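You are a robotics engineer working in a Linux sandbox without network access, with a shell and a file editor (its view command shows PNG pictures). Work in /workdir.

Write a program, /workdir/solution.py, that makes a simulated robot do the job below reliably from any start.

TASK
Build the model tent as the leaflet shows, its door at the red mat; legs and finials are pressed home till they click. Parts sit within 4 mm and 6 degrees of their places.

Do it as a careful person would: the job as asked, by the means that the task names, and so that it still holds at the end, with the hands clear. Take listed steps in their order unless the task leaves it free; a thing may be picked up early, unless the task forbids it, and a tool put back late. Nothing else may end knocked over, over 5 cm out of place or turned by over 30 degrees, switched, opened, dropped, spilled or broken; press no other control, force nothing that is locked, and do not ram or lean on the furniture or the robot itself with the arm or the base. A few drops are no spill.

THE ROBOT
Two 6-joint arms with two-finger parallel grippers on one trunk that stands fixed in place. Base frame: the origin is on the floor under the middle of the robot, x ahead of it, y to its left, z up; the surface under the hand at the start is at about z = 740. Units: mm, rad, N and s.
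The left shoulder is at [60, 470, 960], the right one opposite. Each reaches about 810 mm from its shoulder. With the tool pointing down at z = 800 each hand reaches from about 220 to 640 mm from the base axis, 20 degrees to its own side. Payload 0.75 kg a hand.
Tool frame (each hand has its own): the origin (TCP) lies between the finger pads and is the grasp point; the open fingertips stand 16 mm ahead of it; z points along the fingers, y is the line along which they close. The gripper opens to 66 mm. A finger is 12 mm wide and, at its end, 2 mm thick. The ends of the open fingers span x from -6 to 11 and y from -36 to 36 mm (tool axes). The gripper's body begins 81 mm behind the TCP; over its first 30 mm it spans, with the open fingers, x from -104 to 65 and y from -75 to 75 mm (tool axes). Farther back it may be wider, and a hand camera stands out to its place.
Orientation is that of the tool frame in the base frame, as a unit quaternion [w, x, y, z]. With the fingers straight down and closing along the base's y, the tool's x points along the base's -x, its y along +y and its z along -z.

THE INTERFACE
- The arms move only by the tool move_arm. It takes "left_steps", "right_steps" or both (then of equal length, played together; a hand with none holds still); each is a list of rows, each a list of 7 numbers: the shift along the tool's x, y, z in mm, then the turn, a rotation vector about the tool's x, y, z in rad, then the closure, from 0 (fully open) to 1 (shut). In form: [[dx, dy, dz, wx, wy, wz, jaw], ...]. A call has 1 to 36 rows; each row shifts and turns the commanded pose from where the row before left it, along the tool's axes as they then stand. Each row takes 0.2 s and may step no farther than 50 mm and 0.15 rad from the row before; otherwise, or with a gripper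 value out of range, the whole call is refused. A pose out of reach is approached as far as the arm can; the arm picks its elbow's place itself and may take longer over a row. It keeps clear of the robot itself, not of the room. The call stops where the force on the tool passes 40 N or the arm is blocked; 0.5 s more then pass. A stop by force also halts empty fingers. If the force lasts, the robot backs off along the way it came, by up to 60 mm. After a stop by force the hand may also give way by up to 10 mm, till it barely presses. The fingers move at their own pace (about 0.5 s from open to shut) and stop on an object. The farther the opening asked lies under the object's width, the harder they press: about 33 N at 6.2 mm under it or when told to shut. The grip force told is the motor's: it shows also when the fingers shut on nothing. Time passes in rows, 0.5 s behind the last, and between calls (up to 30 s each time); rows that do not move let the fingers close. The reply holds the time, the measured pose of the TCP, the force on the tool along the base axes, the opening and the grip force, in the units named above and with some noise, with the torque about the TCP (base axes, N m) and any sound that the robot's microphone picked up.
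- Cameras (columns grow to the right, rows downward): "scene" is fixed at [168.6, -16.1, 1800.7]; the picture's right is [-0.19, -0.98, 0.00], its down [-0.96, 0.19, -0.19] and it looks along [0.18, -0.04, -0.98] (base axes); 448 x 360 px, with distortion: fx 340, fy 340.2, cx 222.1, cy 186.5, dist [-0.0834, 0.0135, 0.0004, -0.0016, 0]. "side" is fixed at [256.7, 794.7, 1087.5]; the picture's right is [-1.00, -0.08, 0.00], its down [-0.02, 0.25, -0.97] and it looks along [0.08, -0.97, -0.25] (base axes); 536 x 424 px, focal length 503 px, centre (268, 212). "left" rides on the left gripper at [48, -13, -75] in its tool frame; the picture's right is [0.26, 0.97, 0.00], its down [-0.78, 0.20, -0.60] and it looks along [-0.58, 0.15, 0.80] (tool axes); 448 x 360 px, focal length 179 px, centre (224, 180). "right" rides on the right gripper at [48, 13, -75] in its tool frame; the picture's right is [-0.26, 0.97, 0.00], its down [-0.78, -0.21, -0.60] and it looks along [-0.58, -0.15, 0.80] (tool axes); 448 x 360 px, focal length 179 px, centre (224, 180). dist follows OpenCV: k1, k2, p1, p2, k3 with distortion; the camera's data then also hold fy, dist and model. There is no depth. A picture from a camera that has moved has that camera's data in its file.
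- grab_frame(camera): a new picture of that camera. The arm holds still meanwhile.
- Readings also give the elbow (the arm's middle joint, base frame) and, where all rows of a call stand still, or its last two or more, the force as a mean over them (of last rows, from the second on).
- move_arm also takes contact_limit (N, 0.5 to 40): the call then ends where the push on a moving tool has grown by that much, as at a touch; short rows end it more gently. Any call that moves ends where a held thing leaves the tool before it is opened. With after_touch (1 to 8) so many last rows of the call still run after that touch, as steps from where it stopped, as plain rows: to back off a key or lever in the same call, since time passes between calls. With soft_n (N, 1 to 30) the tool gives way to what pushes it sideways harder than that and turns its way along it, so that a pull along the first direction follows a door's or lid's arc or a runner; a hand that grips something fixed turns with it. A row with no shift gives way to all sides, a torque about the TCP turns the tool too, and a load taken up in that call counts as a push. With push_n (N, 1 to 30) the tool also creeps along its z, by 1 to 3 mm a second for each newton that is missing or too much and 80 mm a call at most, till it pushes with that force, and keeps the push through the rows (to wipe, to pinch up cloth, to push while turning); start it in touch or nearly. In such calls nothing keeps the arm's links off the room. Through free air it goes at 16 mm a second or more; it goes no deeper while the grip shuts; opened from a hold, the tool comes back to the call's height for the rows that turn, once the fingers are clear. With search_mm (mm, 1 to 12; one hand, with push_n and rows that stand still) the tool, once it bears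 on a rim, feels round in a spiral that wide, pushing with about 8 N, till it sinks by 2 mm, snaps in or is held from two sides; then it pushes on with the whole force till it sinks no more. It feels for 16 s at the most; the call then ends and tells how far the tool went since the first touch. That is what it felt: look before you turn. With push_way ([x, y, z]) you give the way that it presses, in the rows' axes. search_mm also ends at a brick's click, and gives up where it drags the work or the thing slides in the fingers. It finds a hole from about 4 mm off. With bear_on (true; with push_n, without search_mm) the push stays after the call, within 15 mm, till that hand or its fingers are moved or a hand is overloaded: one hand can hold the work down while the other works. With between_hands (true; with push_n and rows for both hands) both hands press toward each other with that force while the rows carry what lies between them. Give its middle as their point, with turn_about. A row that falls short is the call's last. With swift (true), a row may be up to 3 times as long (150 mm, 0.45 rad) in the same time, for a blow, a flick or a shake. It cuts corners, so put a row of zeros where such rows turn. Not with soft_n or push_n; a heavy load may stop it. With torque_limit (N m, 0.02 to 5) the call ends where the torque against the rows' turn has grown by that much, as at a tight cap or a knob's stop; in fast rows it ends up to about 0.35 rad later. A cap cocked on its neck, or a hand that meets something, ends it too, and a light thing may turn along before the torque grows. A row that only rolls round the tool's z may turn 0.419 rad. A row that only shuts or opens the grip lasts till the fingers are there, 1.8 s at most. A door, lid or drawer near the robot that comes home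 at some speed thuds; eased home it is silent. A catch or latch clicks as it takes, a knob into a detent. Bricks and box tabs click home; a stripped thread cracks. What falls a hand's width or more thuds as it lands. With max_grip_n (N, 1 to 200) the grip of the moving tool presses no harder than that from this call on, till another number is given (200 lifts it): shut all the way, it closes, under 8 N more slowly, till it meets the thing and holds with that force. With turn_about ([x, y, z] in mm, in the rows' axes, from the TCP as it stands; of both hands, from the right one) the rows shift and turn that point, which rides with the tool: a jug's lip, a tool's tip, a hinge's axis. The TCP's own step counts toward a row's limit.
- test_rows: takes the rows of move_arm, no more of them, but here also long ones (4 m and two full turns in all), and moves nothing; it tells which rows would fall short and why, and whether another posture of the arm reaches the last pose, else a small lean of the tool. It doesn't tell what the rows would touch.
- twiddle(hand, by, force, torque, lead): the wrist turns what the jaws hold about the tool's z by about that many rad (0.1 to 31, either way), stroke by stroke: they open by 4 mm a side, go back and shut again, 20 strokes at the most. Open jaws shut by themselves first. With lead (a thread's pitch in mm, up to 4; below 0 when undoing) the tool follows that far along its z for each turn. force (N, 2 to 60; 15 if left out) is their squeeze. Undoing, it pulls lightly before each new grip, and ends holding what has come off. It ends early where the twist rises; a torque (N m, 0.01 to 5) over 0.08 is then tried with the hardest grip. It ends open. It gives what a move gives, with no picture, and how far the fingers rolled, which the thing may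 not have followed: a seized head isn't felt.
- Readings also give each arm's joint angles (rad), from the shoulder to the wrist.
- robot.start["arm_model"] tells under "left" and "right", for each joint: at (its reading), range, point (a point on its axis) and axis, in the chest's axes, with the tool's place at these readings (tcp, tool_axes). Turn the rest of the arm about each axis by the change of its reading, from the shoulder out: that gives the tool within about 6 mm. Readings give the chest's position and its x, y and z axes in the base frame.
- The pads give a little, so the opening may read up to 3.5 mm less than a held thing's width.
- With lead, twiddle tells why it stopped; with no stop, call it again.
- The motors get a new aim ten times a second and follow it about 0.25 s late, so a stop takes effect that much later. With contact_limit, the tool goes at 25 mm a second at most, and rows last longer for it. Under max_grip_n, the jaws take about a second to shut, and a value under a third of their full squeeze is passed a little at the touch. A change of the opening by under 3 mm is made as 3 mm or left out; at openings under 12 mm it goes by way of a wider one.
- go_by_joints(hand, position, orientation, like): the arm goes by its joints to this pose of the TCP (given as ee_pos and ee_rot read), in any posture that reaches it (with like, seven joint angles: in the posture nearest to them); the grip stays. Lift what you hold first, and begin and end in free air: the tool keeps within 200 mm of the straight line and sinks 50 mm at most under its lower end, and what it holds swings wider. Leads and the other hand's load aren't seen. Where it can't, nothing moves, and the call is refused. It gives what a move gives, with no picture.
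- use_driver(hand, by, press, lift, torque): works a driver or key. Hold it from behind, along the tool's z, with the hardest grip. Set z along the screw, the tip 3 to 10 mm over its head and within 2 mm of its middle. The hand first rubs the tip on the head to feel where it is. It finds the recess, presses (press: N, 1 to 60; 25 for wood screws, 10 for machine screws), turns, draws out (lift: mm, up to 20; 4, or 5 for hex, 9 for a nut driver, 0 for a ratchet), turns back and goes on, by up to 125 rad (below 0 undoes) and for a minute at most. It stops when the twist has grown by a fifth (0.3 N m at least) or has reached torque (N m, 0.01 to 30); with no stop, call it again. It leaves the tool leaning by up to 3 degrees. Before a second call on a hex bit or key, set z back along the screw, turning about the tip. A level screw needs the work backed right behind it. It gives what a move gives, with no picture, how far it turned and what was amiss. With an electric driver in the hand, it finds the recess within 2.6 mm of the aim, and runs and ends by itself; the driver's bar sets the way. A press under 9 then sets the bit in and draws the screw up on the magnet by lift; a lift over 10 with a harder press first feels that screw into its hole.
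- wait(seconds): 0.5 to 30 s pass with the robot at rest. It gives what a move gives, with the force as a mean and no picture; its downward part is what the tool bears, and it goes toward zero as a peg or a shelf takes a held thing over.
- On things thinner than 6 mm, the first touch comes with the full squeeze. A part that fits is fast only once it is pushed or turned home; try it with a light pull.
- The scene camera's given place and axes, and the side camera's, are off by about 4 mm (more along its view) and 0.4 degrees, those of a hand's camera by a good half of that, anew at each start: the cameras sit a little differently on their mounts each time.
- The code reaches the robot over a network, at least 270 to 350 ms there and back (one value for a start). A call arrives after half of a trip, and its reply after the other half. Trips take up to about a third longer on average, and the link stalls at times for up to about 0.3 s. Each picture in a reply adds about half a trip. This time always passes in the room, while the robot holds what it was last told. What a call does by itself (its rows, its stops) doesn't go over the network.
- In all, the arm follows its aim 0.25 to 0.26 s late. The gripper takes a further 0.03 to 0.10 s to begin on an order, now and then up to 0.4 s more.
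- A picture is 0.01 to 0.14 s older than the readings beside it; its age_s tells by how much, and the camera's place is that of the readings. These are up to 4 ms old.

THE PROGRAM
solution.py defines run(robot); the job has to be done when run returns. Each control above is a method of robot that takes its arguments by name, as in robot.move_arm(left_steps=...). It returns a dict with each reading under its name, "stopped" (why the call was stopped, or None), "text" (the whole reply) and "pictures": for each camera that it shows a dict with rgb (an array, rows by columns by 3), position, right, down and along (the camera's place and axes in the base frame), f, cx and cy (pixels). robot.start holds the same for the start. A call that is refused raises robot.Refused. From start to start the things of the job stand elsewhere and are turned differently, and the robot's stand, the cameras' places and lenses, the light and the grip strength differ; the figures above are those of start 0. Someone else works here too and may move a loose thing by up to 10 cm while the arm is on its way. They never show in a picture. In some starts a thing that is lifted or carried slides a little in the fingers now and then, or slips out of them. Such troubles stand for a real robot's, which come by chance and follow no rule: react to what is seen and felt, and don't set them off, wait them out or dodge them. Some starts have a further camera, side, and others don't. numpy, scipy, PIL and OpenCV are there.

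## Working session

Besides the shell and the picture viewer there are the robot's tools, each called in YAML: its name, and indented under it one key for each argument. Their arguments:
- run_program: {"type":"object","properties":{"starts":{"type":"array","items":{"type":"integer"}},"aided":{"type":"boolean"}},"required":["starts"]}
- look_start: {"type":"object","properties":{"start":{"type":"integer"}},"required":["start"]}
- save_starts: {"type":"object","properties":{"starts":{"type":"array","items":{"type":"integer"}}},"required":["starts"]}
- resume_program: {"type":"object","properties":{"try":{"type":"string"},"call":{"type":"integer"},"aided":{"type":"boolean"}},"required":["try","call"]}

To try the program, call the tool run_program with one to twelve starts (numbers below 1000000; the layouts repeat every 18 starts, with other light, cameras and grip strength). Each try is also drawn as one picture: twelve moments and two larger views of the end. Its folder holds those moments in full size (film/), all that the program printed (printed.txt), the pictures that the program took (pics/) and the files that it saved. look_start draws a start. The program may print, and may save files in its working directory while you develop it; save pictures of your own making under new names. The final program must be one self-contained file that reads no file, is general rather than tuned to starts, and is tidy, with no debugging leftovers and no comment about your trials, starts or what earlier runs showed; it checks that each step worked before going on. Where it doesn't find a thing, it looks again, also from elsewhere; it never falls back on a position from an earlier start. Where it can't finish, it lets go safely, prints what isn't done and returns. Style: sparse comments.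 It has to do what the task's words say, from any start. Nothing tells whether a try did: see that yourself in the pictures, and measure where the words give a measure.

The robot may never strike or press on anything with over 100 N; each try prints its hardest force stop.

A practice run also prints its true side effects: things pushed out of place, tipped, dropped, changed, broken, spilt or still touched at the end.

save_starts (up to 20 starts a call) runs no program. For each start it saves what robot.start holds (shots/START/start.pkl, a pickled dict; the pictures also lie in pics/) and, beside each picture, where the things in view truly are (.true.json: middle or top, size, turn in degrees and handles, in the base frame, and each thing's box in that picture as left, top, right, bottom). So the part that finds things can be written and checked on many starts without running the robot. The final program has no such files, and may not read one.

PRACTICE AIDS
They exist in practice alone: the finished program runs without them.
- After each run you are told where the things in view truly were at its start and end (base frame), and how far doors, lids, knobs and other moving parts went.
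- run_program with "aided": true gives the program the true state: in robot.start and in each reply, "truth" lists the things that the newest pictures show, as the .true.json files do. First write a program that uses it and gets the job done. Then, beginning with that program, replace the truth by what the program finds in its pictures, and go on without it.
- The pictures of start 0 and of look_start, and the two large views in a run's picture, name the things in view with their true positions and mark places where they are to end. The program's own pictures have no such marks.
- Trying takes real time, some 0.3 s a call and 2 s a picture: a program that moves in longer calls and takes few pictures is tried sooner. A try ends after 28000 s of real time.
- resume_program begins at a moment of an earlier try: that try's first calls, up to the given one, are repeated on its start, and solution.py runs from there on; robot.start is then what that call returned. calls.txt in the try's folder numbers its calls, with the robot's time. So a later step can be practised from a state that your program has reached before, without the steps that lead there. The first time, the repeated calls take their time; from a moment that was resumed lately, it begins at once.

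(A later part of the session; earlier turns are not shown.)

run_program:
  starts: [18,19,20,21,22,23,24,25,26]
  aided: true

```text
start 18: the program ran to its end; ended at 45 s after 27 calls; force stops 0; side effects: none; picture: runs/012_start18/film.png
truly, at the start (base frame, mm): model base middle [456.0, -87.0, 757.0], turned -32.0 degrees; end wall middle [490.0, -346.0, 791.0], turned -87.0 degrees; end wall middle [528.0, -344.0, 791.0], turned -87.0 degrees; door wall middle [566.0, -342.0, 791.0], turned -87.0 degrees; window wall middle [604.0, -340.0, 791.0], turned -87.0 degrees; gable frame middle [261.0, 208.0, 788.0], turned -5.0 degrees; gable frame middle [312.0, 203.0, 788.0], turned -5.0 degrees; ridge pole middle [352.0, -387.0, 746.0], turned -76.0 degrees; striped roof middle [519.0, 206.0, 778.0], turned 97.0 degrees; tent leg middle [253.0, -76.0, 800.0], turned -84.0 degrees; tent leg middle [258.0, -118.0, 800.0], turned -84.0 degrees; tent leg middle [263.0, -159.0, 800.0], turned -84.0 degrees; tent leg middle [268.0, -201.0, 800.0], turned -84.0 degrees; finial middle [290.0, -328.0, 748.0], turned 42.0 degrees; finial middle [222.0, -361.0, 748.0], turned -132.0 degrees; wall holder middle [547.0, -343.0, 752.0], turned -87.0 degrees
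truly, at the end (base frame, mm): model base middle [456.0, -87.0, 757.0], turned -32.0 degrees; end wall middle [490.0, -346.0, 791.0], turned -87.0 degrees; end wall middle [528.0, -344.0, 791.0], turned -87.0 degrees; door wall middle [566.0, -342.0, 791.0], turned -87.0 degrees; window wall middle [604.0, -340.0, 791.0], turned -87.0 degrees; gable frame middle [261.0, 208.0, 788.0], turned -5.0 degrees; gable frame middle [312.0, 203.0, 788.0], turned -5.0 degrees; ridge pole middle [352.0, -387.0, 746.0], turned -76.0 degrees; striped roof middle [519.0, 206.0, 778.0], turned 97.0 degrees; tent leg middle [253.0, -76.0, 800.0], turned -84.0 degrees; tent leg middle [258.0, -118.0, 800.0], turned -84.0 degrees; tent leg middle [263.0, -159.0, 800.0], turned -84.0 degrees; tent leg middle [268.0, -201.0, 800.0], turned -84.0 degrees; finial middle [290.0, -328.0, 748.0], turned 42.0 degrees; finial middle [222.0, -361.0, 748.0], turned -132.0 degrees; wall holder middle [547.0, -343.0, 752.0], turned -87.0 degrees
[ 0.3 -0.3 -3.2] [ 0.2  0.1 -0.1] [ 0.4 -0.   0.4] [-0.7  1.2 -2.9] [ -1 -31 -12  -5  -7   2] [ 4  1  3  1  3 10]
[-0.1 -1.7  2.7] [-0.7  0.5  1.3] [ 1.9 -0.1  1.5] [-0.7 -0.4 -1.3] [ -4 -34 -10  -4  -5  -4] [ 4 -3 -1  0  0  3]
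[-1.6  0.1 -2.1] [ 0.7 -0.4  1. ] [ 1.2  0.3 -1.9] [ 1.5 -0.1 -0.3] [ -1 -31 -12  -2  -5   2] [-1  0  1 -1 -2  2]
[-1.9 -2.4  0.2] [ 0.1 -0.8  2.1] [ 0.5 -0.1  1.3] [0.7 0.1 1.3] [ -3 -41  -3  -1  -6  -5] [-1 -8  4  1 -3  1]

start 19: the program ran to its end; ended at 47 s after 27 calls; force stops 0; side effects: none; picture: runs/012_start19/film.png
truly, at the start (base frame, mm): model base middle [464.0, 64.0, 757.0], turned -92.0 degrees; end wall middle [471.0, -232.0, 791.0], turned -112.0 degrees; end wall middle [506.0, -246.0, 791.0], turned -112.0 degrees; door wall middle [541.0, -260.0, 791.0], turned -112.0 degrees; window wall middle [576.0, -275.0, 791.0], turned -112.0 degrees; gable frame middle [343.0, 331.0, 788.0], turned 21.0 degrees; gable frame middle [391.0, 350.0, 788.0], turned 21.0 degrees; ridge pole middle [489.0, -113.0, 746.0], turned 177.0 degrees; striped roof middle [538.0, 430.0, 778.0], turned -89.0 degrees; tent leg middle [312.0, 181.0, 800.0], turned -105.0 degrees; tent leg middle [301.0, 141.0, 800.0], turned -105.0 degrees; tent leg middle [290.0, 100.0, 800.0], turned -105.0 degrees; tent leg middle [279.0, 59.0, 800.0], turned -105.0 degrees; finial middle [278.0, -47.0, 748.0], turned -80.0 degrees; finial middle [296.0, -121.0, 748.0], turned -30.0 degrees; leg holder middle [295.0, 120.0, 753.0], turned -105.0 degrees
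truly, at the end (base frame, mm): model base middle [464.0, 64.0, 757.0], turned -92.0 degrees; end wall middle [471.0, -232.0, 791.0], turned -112.0 degrees; end wall middle [506.0, -246.0, 791.0], turned -112.0 degrees; door wall middle [541.0, -260.0, 791.0], turned -112.0 degrees; window wall middle [576.0, -275.0, 791.0], turned -112.0 degrees; gable frame middle [343.0, 331.0, 788.0], turned 21.0 degrees; gable frame middle [391.0, 350.0, 788.0], turned 21.0 degrees; ridge pole middle [489.0, -113.0, 746.0], turned 177.0 degrees; striped roof middle [538.0, 430.0, 778.0], turned -89.0 degrees; tent leg middle [312.0, 181.0, 800.0], turned -105.0 degrees; tent leg middle [301.0, 141.0, 800.0], turned -105.0 degrees; tent leg middle [290.0, 100.0, 800.0], turned -105.0 degrees; tent leg middle [279.0, 59.0, 800.0], turned -105.0 degrees; finial middle [278.0, -47.0, 748.0], turned -80.0 degrees; finial middle [296.0, -121.0, 748.0], turned -30.0 degrees; gable holder middle [367.0, 340.0, 751.0], turned -69.0 degrees
[-0.8 -0.  -2. ] [ 0.1 -0.1  0.4] [ 1.  -0.3 -0.2] [ 0.5 -0.9  1.6] [ -2 -36 -10  -2  -5   0] [ 2 -3  0  2 -3  2]
[-0.9 -0.6  0.7] [0.4 0.4 0.2] [-0.3  0.8  0.1] [ 0.8 -0.8  0.8] [ -2 -36 -11  -6  -3  -2] [ 5 -2 -1 -1  0  1]
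[ 0.3 -0.  -1.2] [ 0.4  0.  -0.4] [ 0.2 -0.1  0.8] [-0.   0.4 -0.1] [ -2 -34 -12   0  -7  -1] [ 1 -3  0  1  3  2]
[0.2 1.1 0.7] [-1.8 -1.3 -0.6] [ 0.  -0.1 -0.1] [ 0.5  0.3 -0.4] [ -1 -33 -13  -1  -1  -1] [ 3 -3 -1  1  2  5]

start 20: the program ran to its end; ended at 47 s after 27 calls; force stops 0; side effects: none; picture: runs/012_start20/film.png
truly, at the start (base frame, mm): model base middle [527.0, 40.0, 757.0], turned -77.0 degrees; end wall middle [486.0, -247.0, 791.0], turned -120.0 degrees; end wall middle [519.0, -266.0, 791.0], turned -120.0 degrees; door wall middle [551.0, -285.0, 791.0], turned -120.0 degrees; window wall middle [584.0, -305.0, 791.0], turned -120.0 degrees; gable frame middle [299.0, 237.0, 788.0], turned -13.0 degrees; gable frame middle [350.0, 225.0, 788.0], turned -13.0 degrees; ridge pole middle [326.0, -303.0, 746.0], turned 69.0 degrees; striped roof middle [584.0, 390.0, 778.0], turned 113.0 degrees; tent leg middle [276.0, 98.0, 800.0], turned -90.0 degrees; tent leg middle [276.0, 56.0, 800.0], turned -90.0 degrees; tent leg middle [276.0, 14.0, 800.0], turned -90.0 degrees; tent leg middle [276.0, -28.0, 800.0], turned -90.0 degrees; finial middle [384.0, -134.0, 748.0], turned -164.0 degrees; finial middle [274.0, -162.0, 748.0], turned 93.0 degrees; leg holder middle [276.0, 35.0, 753.0], turned -90.0 degrees
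truly, at the end (base frame, mm): model base middle [527.0, 40.0, 757.0], turned -77.0 degrees; end wall middle [486.0, -247.0, 791.0], turned -120.0 degrees; end wall middle [519.0, -266.0, 791.0], turned -120.0 degrees; door wall middle [551.0, -285.0, 791.0], turned -120.0 degrees; window wall middle [584.0, -305.0, 791.0], turned -120.0 degrees; gable frame middle [299.0, 237.0, 788.0], turned -13.0 degrees; gable frame middle [350.0, 225.0, 788.0], turned -13.0 degrees; ridge pole middle [326.0, -303.0, 746.0], turned 69.0 degrees; striped roof middle [584.0, 390.0, 778.0], turned 113.0 degrees; tent leg middle [276.0, 98.0, 800.0], turned -90.0 degrees; tent leg middle [276.0, 56.0, 800.0], turned -90.0 degrees; tent leg middle [276.0, 14.0, 800.0], turned -90.0 degrees; tent leg middle [276.0, -28.0, 800.0], turned -90.0 degrees; finial middle [384.0, -134.0, 748.0], turned -164.0 degrees; finial middle [274.0, -162.0, 748.0], turned 93.0 degrees; wall holder middle [535.0, -276.0, 752.0], turned -120.0 degrees
[ 0.2 -0.1  0.1] [ 0.4  0.7 -0.1] [ 1.3 -0.3 -0.2] [-0.4 -0.3 -0.8] [  0 -36 -12  -6  -6   1] [ 5 -3  2 -1  1  5]
[-0.9 -0.5  0.1] [ 0.1  0.3 -0.4] [0.6 0.5 0.3] [-0.2 -0.2  0.2] [ -3 -36 -11  -5  -4  -1] [ 5 -3  3 -3  0  1]
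[0.6 1.8 0.9] [-0.2  0.7  0.2] [ 0.6 -0.5 -0.2] [-0.  -0.4 -1.9] [ -1 -34 -12  -2  -8  -1] [ 4 -3  1  3 -1  5]
[ 1.1 -0.8 -0.5] [ 0.4 -0.2  0.1] [-0.3 -0.8  0. ] [-0.6 -0.   0.1] [ -4 -34 -13   0  -6  -6] [ 1 -1  1  5  1 -1]

start 21: the program ran to its end; ended at 45 s after 27 calls; force stops 0; side effects: none; picture: runs/012_start21/film.png
truly, at the start (base frame, mm): model base middle [498.0, 34.0, 757.0], turned 12.0 degrees; end wall middle [394.0, -286.0, 791.0], turned -114.0 degrees; end wall middle [429.0, -301.0, 791.0], turned -114.0 degrees; door wall middle [463.0, -317.0, 791.0], turned -114.0 degrees; window wall middle [498.0, -332.0, 791.0], turned -114.0 degrees; gable frame middle [314.0, 282.0, 788.0], turned 28.0 degrees; gable frame middle [360.0, 306.0, 788.0], turned 28.0 degrees; ridge pole middle [507.0, -110.0, 746.0], turned 179.0 degrees; striped roof middle [542.0, 338.0, 778.0], turned 83.0 degrees; tent leg middle [291.0, 155.0, 800.0], turned -88.0 degrees; tent leg middle [292.0, 113.0, 800.0], turned -88.0 degrees; tent leg middle [293.0, 71.0, 800.0], turned -88.0 degrees; tent leg middle [294.0, 29.0, 800.0], turned -88.0 degrees; finial middle [289.0, -101.0, 748.0], turned 146.0 degrees; finial middle [563.0, -167.0, 748.0], turned -130.0 degrees; gable holder middle [337.0, 294.0, 751.0], turned -62.0 degrees
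truly, at the end (base frame, mm): model base middle [498.0, 34.0, 757.0], turned 12.0 degrees; end wall middle [394.0, -286.0, 791.0], turned -114.0 degrees; end wall middle [429.0, -301.0, 791.0], turned -114.0 degrees; door wall middle [463.0, -317.0, 791.0], turned -114.0 degrees; window wall middle [498.0, -332.0, 791.0], turned -114.0 degrees; gable frame middle [314.0, 282.0, 788.0], turned 28.0 degrees; gable frame middle [360.0, 306.0, 788.0], turned 28.0 degrees; ridge pole middle [507.0, -110.0, 746.0], turned 179.0 degrees; striped roof middle [542.0, 338.0, 778.0], turned 83.0 degrees; tent leg middle [291.0, 155.0, 800.0], turned -88.0 degrees; tent leg middle [292.0, 113.0, 800.0], turned -88.0 degrees; tent leg middle [293.0, 71.0, 800.0], turned -88.0 degrees; tent leg middle [294.0, 29.0, 800.0], turned -88.0 degrees; finial middle [289.0, -101.0, 748.0], turned 146.0 degrees; finial middle [563.0, -167.0, 748.0], turned -130.0 degrees; wall holder middle [446.0, -309.0, 752.0], turned -114.0 degrees
[ 1.2 -4.6 -0.4] [ 1.6 -0.1  1.5] [-0.1 -0.4  1.4] [-0.6  2.1 -2.3] [ -3 -32 -14  -4  -4  -2] [ 1  4 -4  1  0  0]
[0.3 2.  1.8] [-1.2  1.2  0.3] [-1.1  0.6 -0.5] [-0.1 -0.4 -0.5] [  0 -39  -7  -7  -5   2] [ 2 -4  2 -2 -1  6]
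[0.9 3.2 1.6] [-0.1 -0.3 -3.4] [ 0.9 -0.4 -1.1] [-0.4 -1.1 -0.7] [ -1 -29 -14  -4  -6  -1] [ 6  0 -1  0  2  6]
[ 0.9 -1.5  1.5] [ 0.1 -1.3  1.5] [-0.5 -0.5  1.3] [-0.1  0.4  1.4] [ -4 -39 -10  -3  -7  -6] [ 2 -6  2  3  0  6]

start 22: the program ran to its end; ended at 46 s after 27 calls; force stops 0; side effects: none; picture: runs/012_start22/film.png
truly, at the start (base frame, mm): model base middle [506.0, -55.0, 757.0], turned -52.0 degrees; end wall middle [436.0, -335.0, 791.0], turned -83.0 degrees; end wall middle [473.0, -331.0, 791.0], turned -83.0 degrees; door wall middle [511.0, -326.0, 791.0], turned -83.0 degrees; window wall middle [549.0, -321.0, 791.0], turned -83.0 degrees; gable frame middle [333.0, 250.0, 788.0], turned 3.0 degrees; gable frame middle [384.0, 253.0, 788.0], turned 3.0 degrees; ridge pole middle [350.0, -429.0, 746.0], turned -112.0 degrees; striped roof middle [635.0, 294.0, 778.0], turned -14.0 degrees; tent leg middle [296.0, 68.0, 800.0], turned -99.0 degrees; tent leg middle [290.0, 26.0, 800.0], turned -99.0 degrees; tent leg middle [284.0, -15.0, 800.0], turned -99.0 degrees; tent leg middle [278.0, -57.0, 800.0], turned -99.0 degrees; finial middle [274.0, -225.0, 748.0], turned -49.0 degrees; finial middle [627.0, -378.0, 748.0], turned -146.0 degrees; leg holder middle [287.0, 6.0, 753.0], turned -99.0 degrees
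truly, at the end (base frame, mm): model base middle [506.0, -55.0, 757.0], turned -52.0 degrees; end wall middle [436.0, -335.0, 791.0], turned -83.0 degrees; end wall middle [473.0, -331.0, 791.0], turned -83.0 degrees; door wall middle [511.0, -326.0, 791.0], turned -83.0 degrees; window wall middle [549.0, -321.0, 791.0], turned -83.0 degrees; gable frame middle [333.0, 250.0, 788.0], turned 3.0 degrees; gable frame middle [384.0, 253.0, 788.0], turned 3.0 degrees; ridge pole middle [350.0, -429.0, 746.0], turned -112.0 degrees; striped roof middle [635.0, 294.0, 778.0], turned -14.0 degrees; tent leg middle [296.0, 68.0, 800.0], turned -99.0 degrees; tent leg middle [290.0, 26.0, 800.0], turned -99.0 degrees; tent leg middle [284.0, -15.0, 800.0], turned -99.0 degrees; tent leg middle [278.0, -57.0, 800.0], turned -99.0 degrees; finial middle [274.0, -225.0, 748.0], turned -49.0 degrees; finial middle [627.0, -378.0, 748.0], turned -146.0 degrees; wall holder middle [492.0, -328.0, 752.0], turned -83.0 degrees
[ 2.2 -0.8  0.4] [ 0.1 -0.6 -0. ] [ 0.7 -0.9  0.1] [-0.5  0.7 -0.4] [ -1 -35 -13  -3  -5   1] [ 3  0 -2  0 -2  5]
[-0.4  0.4  1. ] [ 0.   0.3 -0.8] [-0.1  0.6  0. ] [-0.3  0.4  1.1] [ -1 -35 -14  -5   0   2] [ 4 -2 -4 -1  5  7]
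[1.2 0.4 0.9] [2.  1.1 1.1] [0.8 0.5 0.4] [-1.3 -0.6 -0.3] [ -4 -36 -15  -1  -2  -6] [ 0 -2 -4  6  2 -2]
[-0.7  0.9 -0.9] [-0.5 -0.5  0.5] [-1.7 -0.  -1.7] [-0.4 -0.9  1.1] [ -2 -36 -14   2  -4   0] [ 2 -7  2  3  0  1]

start 23: the program ran to its end; ended at 46 s after 27 calls; force stops 0; side effects: none; picture: runs/012_start23/film.png
truly, at the start (base frame, mm): model base middle [458.0, -125.0, 757.0], turned 173.0 degrees; end wall middle [495.0, -316.0, 791.0], turned -98.0 degrees; end wall middle [532.0, -321.0, 791.0], turned -98.0 degrees; door wall middle [570.0, -326.0, 791.0], turned -98.0 degrees; window wall middle [608.0, -331.0, 791.0], turned -98.0 degrees; gable frame middle [238.0, 181.0, 788.0], turned -6.0 degrees; gable frame middle [289.0, 175.0, 788.0], turned -6.0 degrees; ridge pole middle [306.0, -353.0, 746.0], turned 93.0 degrees; striped roof middle [485.0, 184.0, 778.0], turned -172.0 degrees; tent leg middle [276.0, -28.0, 800.0], turned -95.0 degrees; tent leg middle [272.0, -70.0, 800.0], turned -95.0 degrees; tent leg middle [269.0, -112.0, 800.0], turned -95.0 degrees; tent leg middle [265.0, -153.0, 800.0], turned -95.0 degrees; finial middle [407.0, -293.0, 748.0], turned 122.0 degrees; finial middle [377.0, -420.0, 748.0], turned 162.0 degrees; gable holder middle [264.0, 178.0, 751.0], turned -96.0 degrees
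truly, at the end (base frame, mm): model base middle [458.0, -125.0, 757.0], turned 173.0 degrees; end wall middle [495.0, -316.0, 791.0], turned -98.0 degrees; end wall middle [532.0, -321.0, 791.0], turned -98.0 degrees; door wall middle [570.0, -326.0, 791.0], turned -98.0 degrees; window wall middle [608.0, -331.0, 791.0], turned -98.0 degrees; gable frame middle [238.0, 181.0, 788.0], turned -6.0 degrees; gable frame middle [289.0, 175.0, 788.0], turned -6.0 degrees; ridge pole middle [306.0, -353.0, 746.0], turned 93.0 degrees; striped roof middle [485.0, 184.0, 778.0], turned -172.0 degrees; tent leg middle [276.0, -28.0, 800.0], turned -95.0 degrees; tent leg middle [272.0, -70.0, 800.0], turned -95.0 degrees; tent leg middle [269.0, -112.0, 800.0], turned -95.0 degrees; tent leg middle [265.0, -153.0, 800.0], turned -95.0 degrees; finial middle [407.0, -293.0, 748.0], turned 122.0 degrees; finial middle [377.0, -420.0, 748.0], turned 162.0 degrees; wall holder middle [551.0, -323.0, 752.0], turned -98.0 degrees
[-1.5  0.8  0.8] [0.5 0.4 0.2] [0.6 0.1 0.1] [-1.1 -1.  -2. ] [ -2 -36  -9  -1  -3  -3] [ 2 -7  4  0 -1  0]
[ 0.5 -0.4 -1. ] [0.2 0.1 0. ] [0.5 0.3 0.4] [ 0.9 -0.   0.6] [ -2 -36  -9   0  -4  -3] [ 2 -6  4  4 -2  0]
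[-1.2 -0.7 -0. ] [ 0.9 -0.5  0.8] [1.  0.1 0.9] [ 0.2  0.3 -1.2] [ -4 -36 -11   1  -7  -3] [ 0 -6  3  4  2 -3]
[ 0.5  2.1 -0.3] [ 0.  -0.1 -0.3] [-0.5 -0.6 -1.1] [-0.4 -0.8 -0.8] [ -3 -36 -17   0  -9  -2] [ 2 -1  5  3  5  4]

start 24: the program ran to its end; ended at 44 s after 27 calls; force stops 0; side effects: none; picture: runs/012_start24/film.png
truly, at the start (base frame, mm): model base middle [515.0, 15.0, 757.0], turned 174.0 degrees; end wall middle [403.0, -209.0, 791.0], turned -75.0 degrees; end wall middle [439.0, -199.0, 791.0], turned -75.0 degrees; door wall middle [476.0, -189.0, 791.0], turned -75.0 degrees; window wall middle [513.0, -179.0, 791.0], turned -75.0 degrees; gable frame middle [302.0, 282.0, 788.0], turned -16.0 degrees; gable frame middle [352.0, 268.0, 788.0], turned -16.0 degrees; ridge pole middle [448.0, -339.0, 746.0], turned 164.0 degrees; striped roof middle [551.0, 277.0, 778.0], turned -95.0 degrees; tent leg middle [282.0, 2.0, 800.0], turned -87.0 degrees; tent leg middle [284.0, -39.0, 800.0], turned -87.0 degrees; tent leg middle [287.0, -81.0, 800.0], turned -87.0 degrees; tent leg middle [289.0, -123.0, 800.0], turned -87.0 degrees; finial middle [600.0, -167.0, 748.0], turned -73.0 degrees; finial middle [577.0, -261.0, 748.0], turned 122.0 degrees; leg holder middle [286.0, -60.0, 753.0], turned -87.0 degrees
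truly, at the end (base frame, mm): model base middle [515.0, 15.0, 757.0], turned 174.0 degrees; end wall middle [403.0, -209.0, 791.0], turned -75.0 degrees; end wall middle [439.0, -199.0, 791.0], turned -75.0 degrees; door wall middle [476.0, -189.0, 791.0], turned -75.0 degrees; window wall middle [513.0, -179.0, 791.0], turned -75.0 degrees; gable frame middle [302.0, 282.0, 788.0], turned -16.0 degrees; gable frame middle [352.0, 268.0, 788.0], turned -16.0 degrees; ridge pole middle [448.0, -339.0, 746.0], turned 164.0 degrees; striped roof middle [551.0, 277.0, 778.0], turned -95.0 degrees; tent leg middle [282.0, 2.0, 800.0], turned -87.0 degrees; tent leg middle [284.0, -39.0, 800.0], turned -87.0 degrees; tent leg middle [287.0, -81.0, 800.0], turned -87.0 degrees; tent leg middle [289.0, -123.0, 800.0], turned -87.0 degrees; finial middle [600.0, -167.0, 748.0], turned -73.0 degrees; finial middle [577.0, -261.0, 748.0], turned 122.0 degrees; gable holder middle [327.0, 275.0, 751.0], turned -106.0 degrees
[-0.9  0.2 -0.8] [ 0.9  0.8 -1.2] [ 0.   0.8 -0.7] [-0.9 -0.7  0.3] [ -2 -33 -13  -2  -4  -8] [ 2 -3  2  4  6 -2]
[ 0.7 -1.7 -0.2] [-0.3  0.8  0.1] [0.1 0.2 0.8] [ 0.5 -0.9  0.9] [ -3 -34 -14  -1  -2  -8] [ 2 -2  2  2  2 -3]
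[-0.7  0.7  0.4] [ 0.2  0.3 -0.8] [ 0.3  0.3 -0. ] [ 0.5  0.1 -0.3] [  0 -34 -11  -1  -7   1] [ 2 -4  2 -1  4  3]
[ 0.1  0.8 -0.4] [ 0.2 -0.5  0.5] [0.4 0.4 0. ] [-0.2  0.3 -0. ] [ -1 -34 -10  -1  -6   1] [ 3 -5  1  3 -4  3]

start 25: the program ran to its end; ended at 45 s after 27 calls; force stops 0; side effects: none; picture: runs/012_start25/film.png
truly, at the start (base frame, mm): model base middle [459.0, 80.0, 757.0], turned -164.0 degrees; end wall middle [472.0, -259.0, 791.0], turned -56.0 degrees; end wall middle [504.0, -238.0, 791.0], turned -56.0 degrees; door wall middle [535.0, -217.0, 791.0], turned -56.0 degrees; window wall middle [567.0, -196.0, 791.0], turned -56.0 degrees; gable frame middle [238.0, 317.0, 788.0], turned 9.0 degrees; gable frame middle [290.0, 326.0, 788.0], turned 9.0 degrees; ridge pole middle [353.0, -249.0, 746.0], turned -105.0 degrees; striped roof middle [474.0, 347.0, 778.0], turned 68.0 degrees; tent leg middle [222.0, 57.0, 800.0], turned -92.0 degrees; tent leg middle [220.0, 15.0, 800.0], turned -92.0 degrees; tent leg middle [219.0, -27.0, 800.0], turned -92.0 degrees; tent leg middle [218.0, -69.0, 800.0], turned -92.0 degrees; finial middle [362.0, -116.0, 748.0], turned -133.0 degrees; finial middle [244.0, -202.0, 748.0], turned 148.0 degrees; leg holder middle [220.0, -6.0, 753.0], turned -92.0 degrees
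truly, at the end (base frame, mm): model base middle [459.0, 80.0, 757.0], turned -164.0 degrees; end wall middle [472.0, -259.0, 791.0], turned -56.0 degrees; end wall middle [504.0, -238.0, 791.0], turned -56.0 degrees; door wall middle [535.0, -217.0, 791.0], turned -56.0 degrees; window wall middle [567.0, -196.0, 791.0], turned -56.0 degrees; gable frame middle [238.0, 317.0, 788.0], turned 9.0 degrees; gable frame middle [290.0, 326.0, 788.0], turned 9.0 degrees; ridge pole middle [353.0, -249.0, 746.0], turned -105.0 degrees; striped roof middle [474.0, 347.0, 778.0], turned 68.0 degrees; tent leg middle [222.0, 57.0, 800.0], turned -92.0 degrees; tent leg middle [220.0, 15.0, 800.0], turned -92.0 degrees; tent leg middle [219.0, -27.0, 800.0], turned -92.0 degrees; tent leg middle [218.0, -69.0, 800.0], turned -92.0 degrees; finial middle [362.0, -116.0, 748.0], turned -133.0 degrees; finial middle [244.0, -202.0, 748.0], turned 148.0 degrees; wall holder middle [520.0, -228.0, 752.0], turned -56.0 degrees
[ 1.7 -1.5 -0.2] [ 0.   0.3 -0.1] [-0.7  1.1 -2.5] [0.3 1.  0.5] [ -2 -33 -11   0  -7  -2] [ 2 -2  0  3  3 -2]
[0.1 0.8 0.5] [-0.   1.   0.3] [-0.4 -0.2  0.9] [-0.2 -0.7 -0.2] [  0 -34 -10  -4  -5  -1] [ 2 -5  1  2  4  1]
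[ 0.5  0.3 -0.6] [0.5 0.4 0.2] [-0.1  0.1  1. ] [-0.9 -0.5 -1.3] [ -2 -35 -12   1  -5  -4] [ 1 -4  1  4  4 -2]
[-0.5  0.6  0.1] [ 0.1 -0.7 -1. ] [-0.  -0.9 -0.8] [ 0.3 -0.6  0.4] [ -4 -34 -10  -1  -5  -1] [ 2 -4  2  1  3  0]

start 26: the program ran to its end; ended at 45 s after 27 calls; force stops 0; side effects: none; picture: runs/012_start26/film.png
truly, at the start (base frame, mm): model base middle [583.0, -57.0, 757.0], turned -180.0 degrees; end wall middle [526.0, -345.0, 791.0], turned -99.0 degrees; end wall middle [563.0, -352.0, 791.0], turned -99.0 degrees; door wall middle [601.0, -358.0, 791.0], turned -99.0 degrees; window wall middle [638.0, -364.0, 791.0], turned -99.0 degrees; gable frame middle [332.0, 200.0, 788.0], turned -4.0 degrees; gable frame middle [384.0, 196.0, 788.0], turned -4.0 degrees; ridge pole middle [373.0, -481.0, 746.0], turned 65.0 degrees; striped roof middle [638.0, 257.0, 778.0], turned 97.0 degrees; tent leg middle [374.0, -62.0, 800.0], turned -72.0 degrees; tent leg middle [387.0, -102.0, 800.0], turned -72.0 degrees; tent leg middle [401.0, -142.0, 800.0], turned -72.0 degrees; tent leg middle [414.0, -182.0, 800.0], turned -72.0 degrees; finial middle [587.0, -233.0, 748.0], turned -162.0 degrees; finial middle [385.0, -307.0, 748.0], turned 26.0 degrees; gable holder middle [358.0, 198.0, 751.0], turned -94.0 degrees
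truly, at the end (base frame, mm): model base middle [583.0, -57.0, 757.0], turned -180.0 degrees; end wall middle [526.0, -345.0, 791.0], turned -99.0 degrees; end wall middle [563.0, -352.0, 791.0], turned -99.0 degrees; door wall middle [601.0, -358.0, 791.0], turned -99.0 degrees; window wall middle [638.0, -364.0, 791.0], turned -99.0 degrees; gable frame middle [332.0, 200.0, 788.0], turned -4.0 degrees; gable frame middle [384.0, 196.0, 788.0], turned -4.0 degrees; ridge pole middle [373.0, -481.0, 746.0], turned 65.0 degrees; striped roof middle [638.0, 257.0, 778.0], turned 97.0 degrees; tent leg middle [374.0, -62.0, 800.0], turned -72.0 degrees; tent leg middle [387.0, -102.0, 800.0], turned -72.0 degrees; tent leg middle [401.0, -142.0, 800.0], turned -72.0 degrees; tent leg middle [414.0, -182.0, 800.0], turned -72.0 degrees; finial middle [587.0, -233.0, 748.0], turned -162.0 degrees; finial middle [385.0, -307.0, 748.0], turned 26.0 degrees; wall holder middle [582.0, -355.0, 752.0], turned -99.0 degrees
[-0.7 -1.6 -0.6] [ 0.4  0.  -0.2] [ 0.3  0.2 -0.3] [0.9 0.4 0.6] [ -6 -35 -13  -3  -4  -7] [ 1 -1  0  1  1  1]
[1.2 1.7 0.8] [1.  0.3 0.7] [-0.  -1.1  0.7] [-0.6  0.3 -0.1] [ -2 -39 -12  -4  -4  -4] [ 2 -4  1 -1 -1  6]
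[ 1.1  0.7 -1.5] [1.5 1.3 1.6] [-0.9  0.   0.1] [-0.9 -1.2 -2.4] [ -1 -34 -12  -1  -7  -2] [ 1  0  0  2  3 -1]
[0.6 1.1 2.5] [0.3 1.  1.2] [-0.2  0.1  0.1] [-0.1 -0.3 -0.6] [ -1 -35 -18  -2  -6   0] [ 3 -3 -1  1  6  4]
```

```bash
cd /workdir; ls; wc -l src/*.py; cat src/a_geo.py src/b_shapes.py
```

```text
__pycache__
arm0.py
cal1.py
cal2.py
cal3.py
cal3.txt
cal_items.pkl
cal_starts.pkl
dims.json
err1.py
feas.py
feas2.py
feas3.py
fing.py
fing2.py
fit0.py
geo.py
id1.py
kin.py
lay.py
lib0.py
lib1.py
models.py
mount.pkl
pal1.py
pics
reach.pkl
runs
shots
solution.py
src
start0
t1.py
t2.py
tl.py
v
vis0.py
   97 src/a_geo.py
  152 src/b_shapes.py
   87 src/c_kin.py
  237 src/d_view.py
  160 src/e_world.py
  148 src/f_arm.py
  881 total
"""Builds the model tent: legs, walls, gable frames, ridge pole, roof and finials.

Shape models of the kit are fitted to the edges in the pictures, and one Kalman filter keeps the
places of the parts together with the errors of the arms and cameras. Grips are chosen by reach and
clearance; the base is drawn nearer, or a part is passed on, where no single grip serves.
Units are mm, rad and N.
"""
import itertools

import cv2
import numpy as np
from scipy.spatial import ConvexHull, cKDTree
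from scipy.spatial.transform import Rotation

TABLE = 740.0
EAST, NORTH, UP = np.eye(3)
BOTH = (-1, 1)
DEG = np.pi / 180
RANDOM = np.random.default_rng(0)


class Setback(Exception):
    """A step went wrong in a way that another attempt may mend."""


# ---------------------------------------------------------------- geometry

def rot(v):
    return cv2.Rodrigues(np.asarray(v, float))[0]


def rotvec(R):
    return Rotation.from_matrix(R).as_rotvec()


def norm(v):
    return np.linalg.norm(v, axis=-1)


def pose(p=(0, 0, 0), R=None):
    T = np.eye(4)
    T[:3, 3] = p
    if R is not None:
        T[:3, :3] = R
    return T


def flat(x, y, z, yaw=0.0):
    """Level poses; the arguments may be arrays."""
    T = np.zeros(np.broadcast(x, y, z, yaw).shape + (4, 4)) + np.eye(4)
    T[..., 0, 0] = T[..., 1, 1] = np.cos(yaw)
    T[..., 1, 0], T[..., 0, 1] = np.sin(yaw), -np.sin(yaw)
    T[..., 0, 3], T[..., 1, 3], T[..., 2, 3] = x, y, z
    return T


def inv(T):
    return np.linalg.inv(T)


def apply(T, pts):
    if np.ndim(pts) == 1:
        return T[..., :3, :3] @ np.asarray(pts, float) + T[..., :3, 3]
    return np.asarray(pts) @ np.swapaxes(T[..., :3, :3], -1, -2) + T[..., None, :3, 3]


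def yaw_of(T):
    return np.arctan2(T[..., 1, 0] - T[..., 0, 1], T[..., 0, 0] + T[..., 1, 1])


def wrap(a, period=2 * np.pi):
    return (a + period / 2) % period - period / 2


def twist(d):
    return pose(d[:3], rot(d[3:]))


def untwist(T):
    return np.r_[T[:3, 3], rotvec(T[:3, :3])]


def adjoint(T):
    """Carries a small twist from the frame T into the outer frame."""
    R = T[:3, :3]
    return np.block([[R, np.cross(T[:3, 3], R.T).T], [np.zeros((3, 3)), R]])


def shifted(T, v):
    T = np.array(T)
    T[..., :3, 3] += v
    return T


def blend(A, B, t):
    d = untwist(inv(A) @ B)
    return A @ twist(d * t)
from a_geo import *
# ---------------------------------------------------------------- shapes

MATERIALS = ['unknown', 'table', 'wood', 'lawn', 'red', 'black', 'hole', 'metal', 'cream', 'green',
             'glass', 'canvas', 'finger', 'paper', 'robot']
MAT = {name: i for i, name in enumerate(MATERIALS)}


class Solid:
    """A convex body of one material."""

    def __init__(self, pts, material):
        self.pts, self.material = np.array(pts, float), MAT[material]
        hull = ConvexHull(self.pts)
        same = np.abs(hull.equations[:, None] - hull.equations[None]).max(2) < 1e-5
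        first, face = np.unique(same.argmax(1), return_inverse=True)
        self.planes = hull.equations[first]
        self.triangles = self.pts[hull.simplices]
        self.edges = np.array([(*np.delete(tri, k), face[i], face[j])
                               for i, tri in enumerate(hull.simplices)
                               for k, j in enumerate(hull.neighbors[i]) if face[i] < face[j]])


class Shape:
    def __init__(self, solids):
        self.solids = [Solid(*s) for s in solids]
        self.pts = np.vstack([s.pts for s in self.solids])
        self.first = np.cumsum([0] + [len(s.pts) for s in self.solids])[:-1]
        self.ends = np.vstack([s.edges[:, :2] + k for s, k in zip(self.solids, self.first)])
        self.normals = np.vstack([s.planes[s.edges[:, 2:], :3] for s in self.solids])
        self.crease = (self.normals[:, 0] * self.normals[:, 1]).sum(1) < 0.8
        self.middle = (self.pts.min(0) + self.pts.max(0)) / 2
        self.hull = self.pts[ConvexHull(self.pts).vertices]
        self.skins = {}

    def skin(self, step):
        """Points spread over the surface, about step apart."""
        if step not in self.skins:
            pts = [self.hull]
            for a, b, c in np.vstack([s.triangles for s in self.solids]):
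                n = int(max(norm(b - a), norm(c - a), norm(c - b)) / step * 1.5) + 1
                i, j = np.tril_indices(n + 1)
                pts.append(a + np.outer(i / n, b - a) + np.outer(j / n, c - b))
            pts = np.vstack(pts)
            self.skins[step] = pts[np.unique(np.round(pts / step), axis=0, return_index=True)[1]]
        return self.skins[step]

    def distance(self, pts):
        """About how far the points lie outside the shape."""
        return np.min([(pts @ s.planes[:, :3].T + s.planes[:, 3]).max(-1) for s in self.solids], 0)


def box(*spans):
    return list(itertools.product(*[(-s, s) if np.isscalar(s) else s for s in spans]))


def lathe(profile, x=0, y=0, n=20):
    a = np.arange(n) * 2 * np.pi / n
    return np.vstack([np.c_[x + r * np.cos(a), y + r * np.sin(a), np.full(n, z)] for r, z in profile])


def drum(r, z0, z1, x=0, y=0, n=20):
    return lathe([(r, z0), (r, z1)], x, y, n)


PAINT = 0.05


def base_solids():
    yield box(120, 90, (3.2, 15.1)), 'wood'
    yield box(116.1, 85.9, (15, 15.1 + PAINT)), 'lawn'
    yield box(26.1, (-85.2, -67.6), (15, 15.7)), 'red'
    rail = [(2.25, 15.1), (5.8, 15.1), (5.8, 28.3), (3.9, 28.3), (2.25, 23.4)]
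    for a, b in itertools.product(BOTH, BOTH):
        yield drum(10.4, 15.1, 35, 90 * a, 60 * b), 'black'
        yield [(76 * s, 60 * a + w * b, z) for s in BOTH for w, z in rail], 'metal'
        yield [(90 * a + w * b, 46 * s, z) for s in BOTH for w, z in rail], 'metal'


def plain_wall_solids(half, windows):
    yield box(half, 2, (0, 82)), 'cream'
    for x in windows:
        yield box((x - 13.5, x + 13.5), 2 + PAINT, (36.2, 64.3)), 'glass'


def door_wall_solids():
    yield box(78, 2, (0, 82)), 'green'
    yield box(25.1, 2 + PAINT, (1, 66)) + box((0,), 2 + PAINT, (74.2,)), 'cream'
    yield box(18.9, 2 + 2 * PAINT, (1,)) + box((0,), 2 + 2 * PAINT, (55,)), 'black'
    for x in (-51.7, 51.7):
        yield box((x - 15.2, x + 15.2), 2 + PAINT, (34.2, 66.1)), 'glass'


def gable_solids():
    yield drum(7.95, 30.1, 49.6), 'black'
    yield lathe([(2.5, 49.6), (2.5, 74), (1.2, 77)], n=12), 'metal'
    yield box(1, 52, (3.9, 16.3)) + box(1, 7, (40.6,)), 'canvas'
    ring = np.arange(12) * np.pi / 6
    for s in BOTH:
        yield drum(8.95, 0, 16.7, 0, 60 * s), 'black'
        yield [(1.85 * np.cos(a), s * y, z + 1.85 * np.sin(a))
               for a in ring for y, z in ((52, 16.3), (7, 40.6))], 'metal'


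def roof_solids():
    def slope(x, s, thick):
        return [(a, s * y, z + t) for a in x for y, z in ((12.9, 60.5), (82.8, 14.6)) for t in thick]

    yield box(108, 12.9, (58.5, 60.5)), 'green'
    yield box(34.6, 12, (60.5, 76)), 'cream'
    for s in BOTH:
        yield slope((-108, 108), s, (-2, 0)), 'green'
        yield box(108, (80.8 * s, 82.8 * s), (1, 14.3)), 'green'
        yield drum(3.7, 60, 60.5 + PAINT, 90 * s, n=12), 'unknown'
        for x in (-72, -24, 24, 72):
            yield slope((x - 12.1, x + 12.1), s, (0, PAINT)), 'cream'
            yield box((x - 12.1, x + 12.1), (82 * s, (82.8 + PAINT) * s), (1, 14.6)), 'cream'


def finger_solids(s):
    blade = box((-1.8, 8.3), (0, 1.4), (15.2,)) + box((-27.2, 23.2), (6.7, 33.5), (-59.2,))
    knuckle = [(x, y, z) for y in (14.3, 29.6) for x, z in
               ((15.3, -37.3), (22.2, -41.3), (25.2, -48.2), (25.2, -80), (-24.7, -80), (-24.7, -63))]
    return [(np.array(pts) * [1, s, 1], 'finger') for pts in (blade, knuckle)]


LEG_PLACES = [-63, -21, 21, 63]
WALL_PLACES = [-57, -19, 19, 57]
SHAPES = {kind: Shape(solids) for kind, solids in {
    'base': base_solids(),
    'leg': [(drum(6, 0, 86.2), 'metal'), (lathe([(4.1, 86.2), (4.1, 97.1), (2.8, 100)]), 'metal')],
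    'end wall': plain_wall_solids(48, [0]),
    'window wall': plain_wall_solids(78, [-46.9, 0, 46.9]),
    'door wall': door_wall_solids(),
    'gable frame': gable_solids(),
    'ridge pole': [(box(101, 8, (0.5, 12)), 'wood')] + [
        (drum(3.3, 0.5 - PAINT, 12 + PAINT, 90 * s, n=12), 'hole') for s in BOTH],
    'roof': roof_solids(),
    'finial': [(drum(7.7, 0, 13.3, n=16), 'red'),
               (lathe([(7, 13.5), (8.35, 16.7), (8.35, 20), (7, 23.2), (0.4, 27)], n=16), 'red')],
    'leg holder': [(box(85, 18, (0.5, 10)), 'wood')] + [(drum(11, 10, 25.9, x), 'wood') for x in LEG_PLACES],
    'wall holder': [(box(70, 72, (0.2, 9.8)), 'wood')] + [
        (box(40.1, (y + 3.1 * s, y + 7.35 * s), (9.8, 23.7)), 'wood') for y in WALL_PLACES for s in BOTH],
    'gable holder': [(box(80, 42, (0.4, 9.8)), 'wood')],
    'leaflet': [(box((0, 2), 205, (0,)) + box((135, 137), 205, (268,)), 'paper')],
    'finger-': finger_solids(-1),
    'finger+': finger_solids(1),
    'palm': [(box((-30, 30), 76, (-103, -81)), 'robot'), (box(36, 34, (-235, -100)), 'robot'),
             (box((-104, -30), 25, (-140, -84)), 'robot')],
    'camera': [(box((30, 65), 36, (-120, -80)), 'robot')],
    'link': [(box(32, 32, (-20, 320)), 'robot')],
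}.items()}
```

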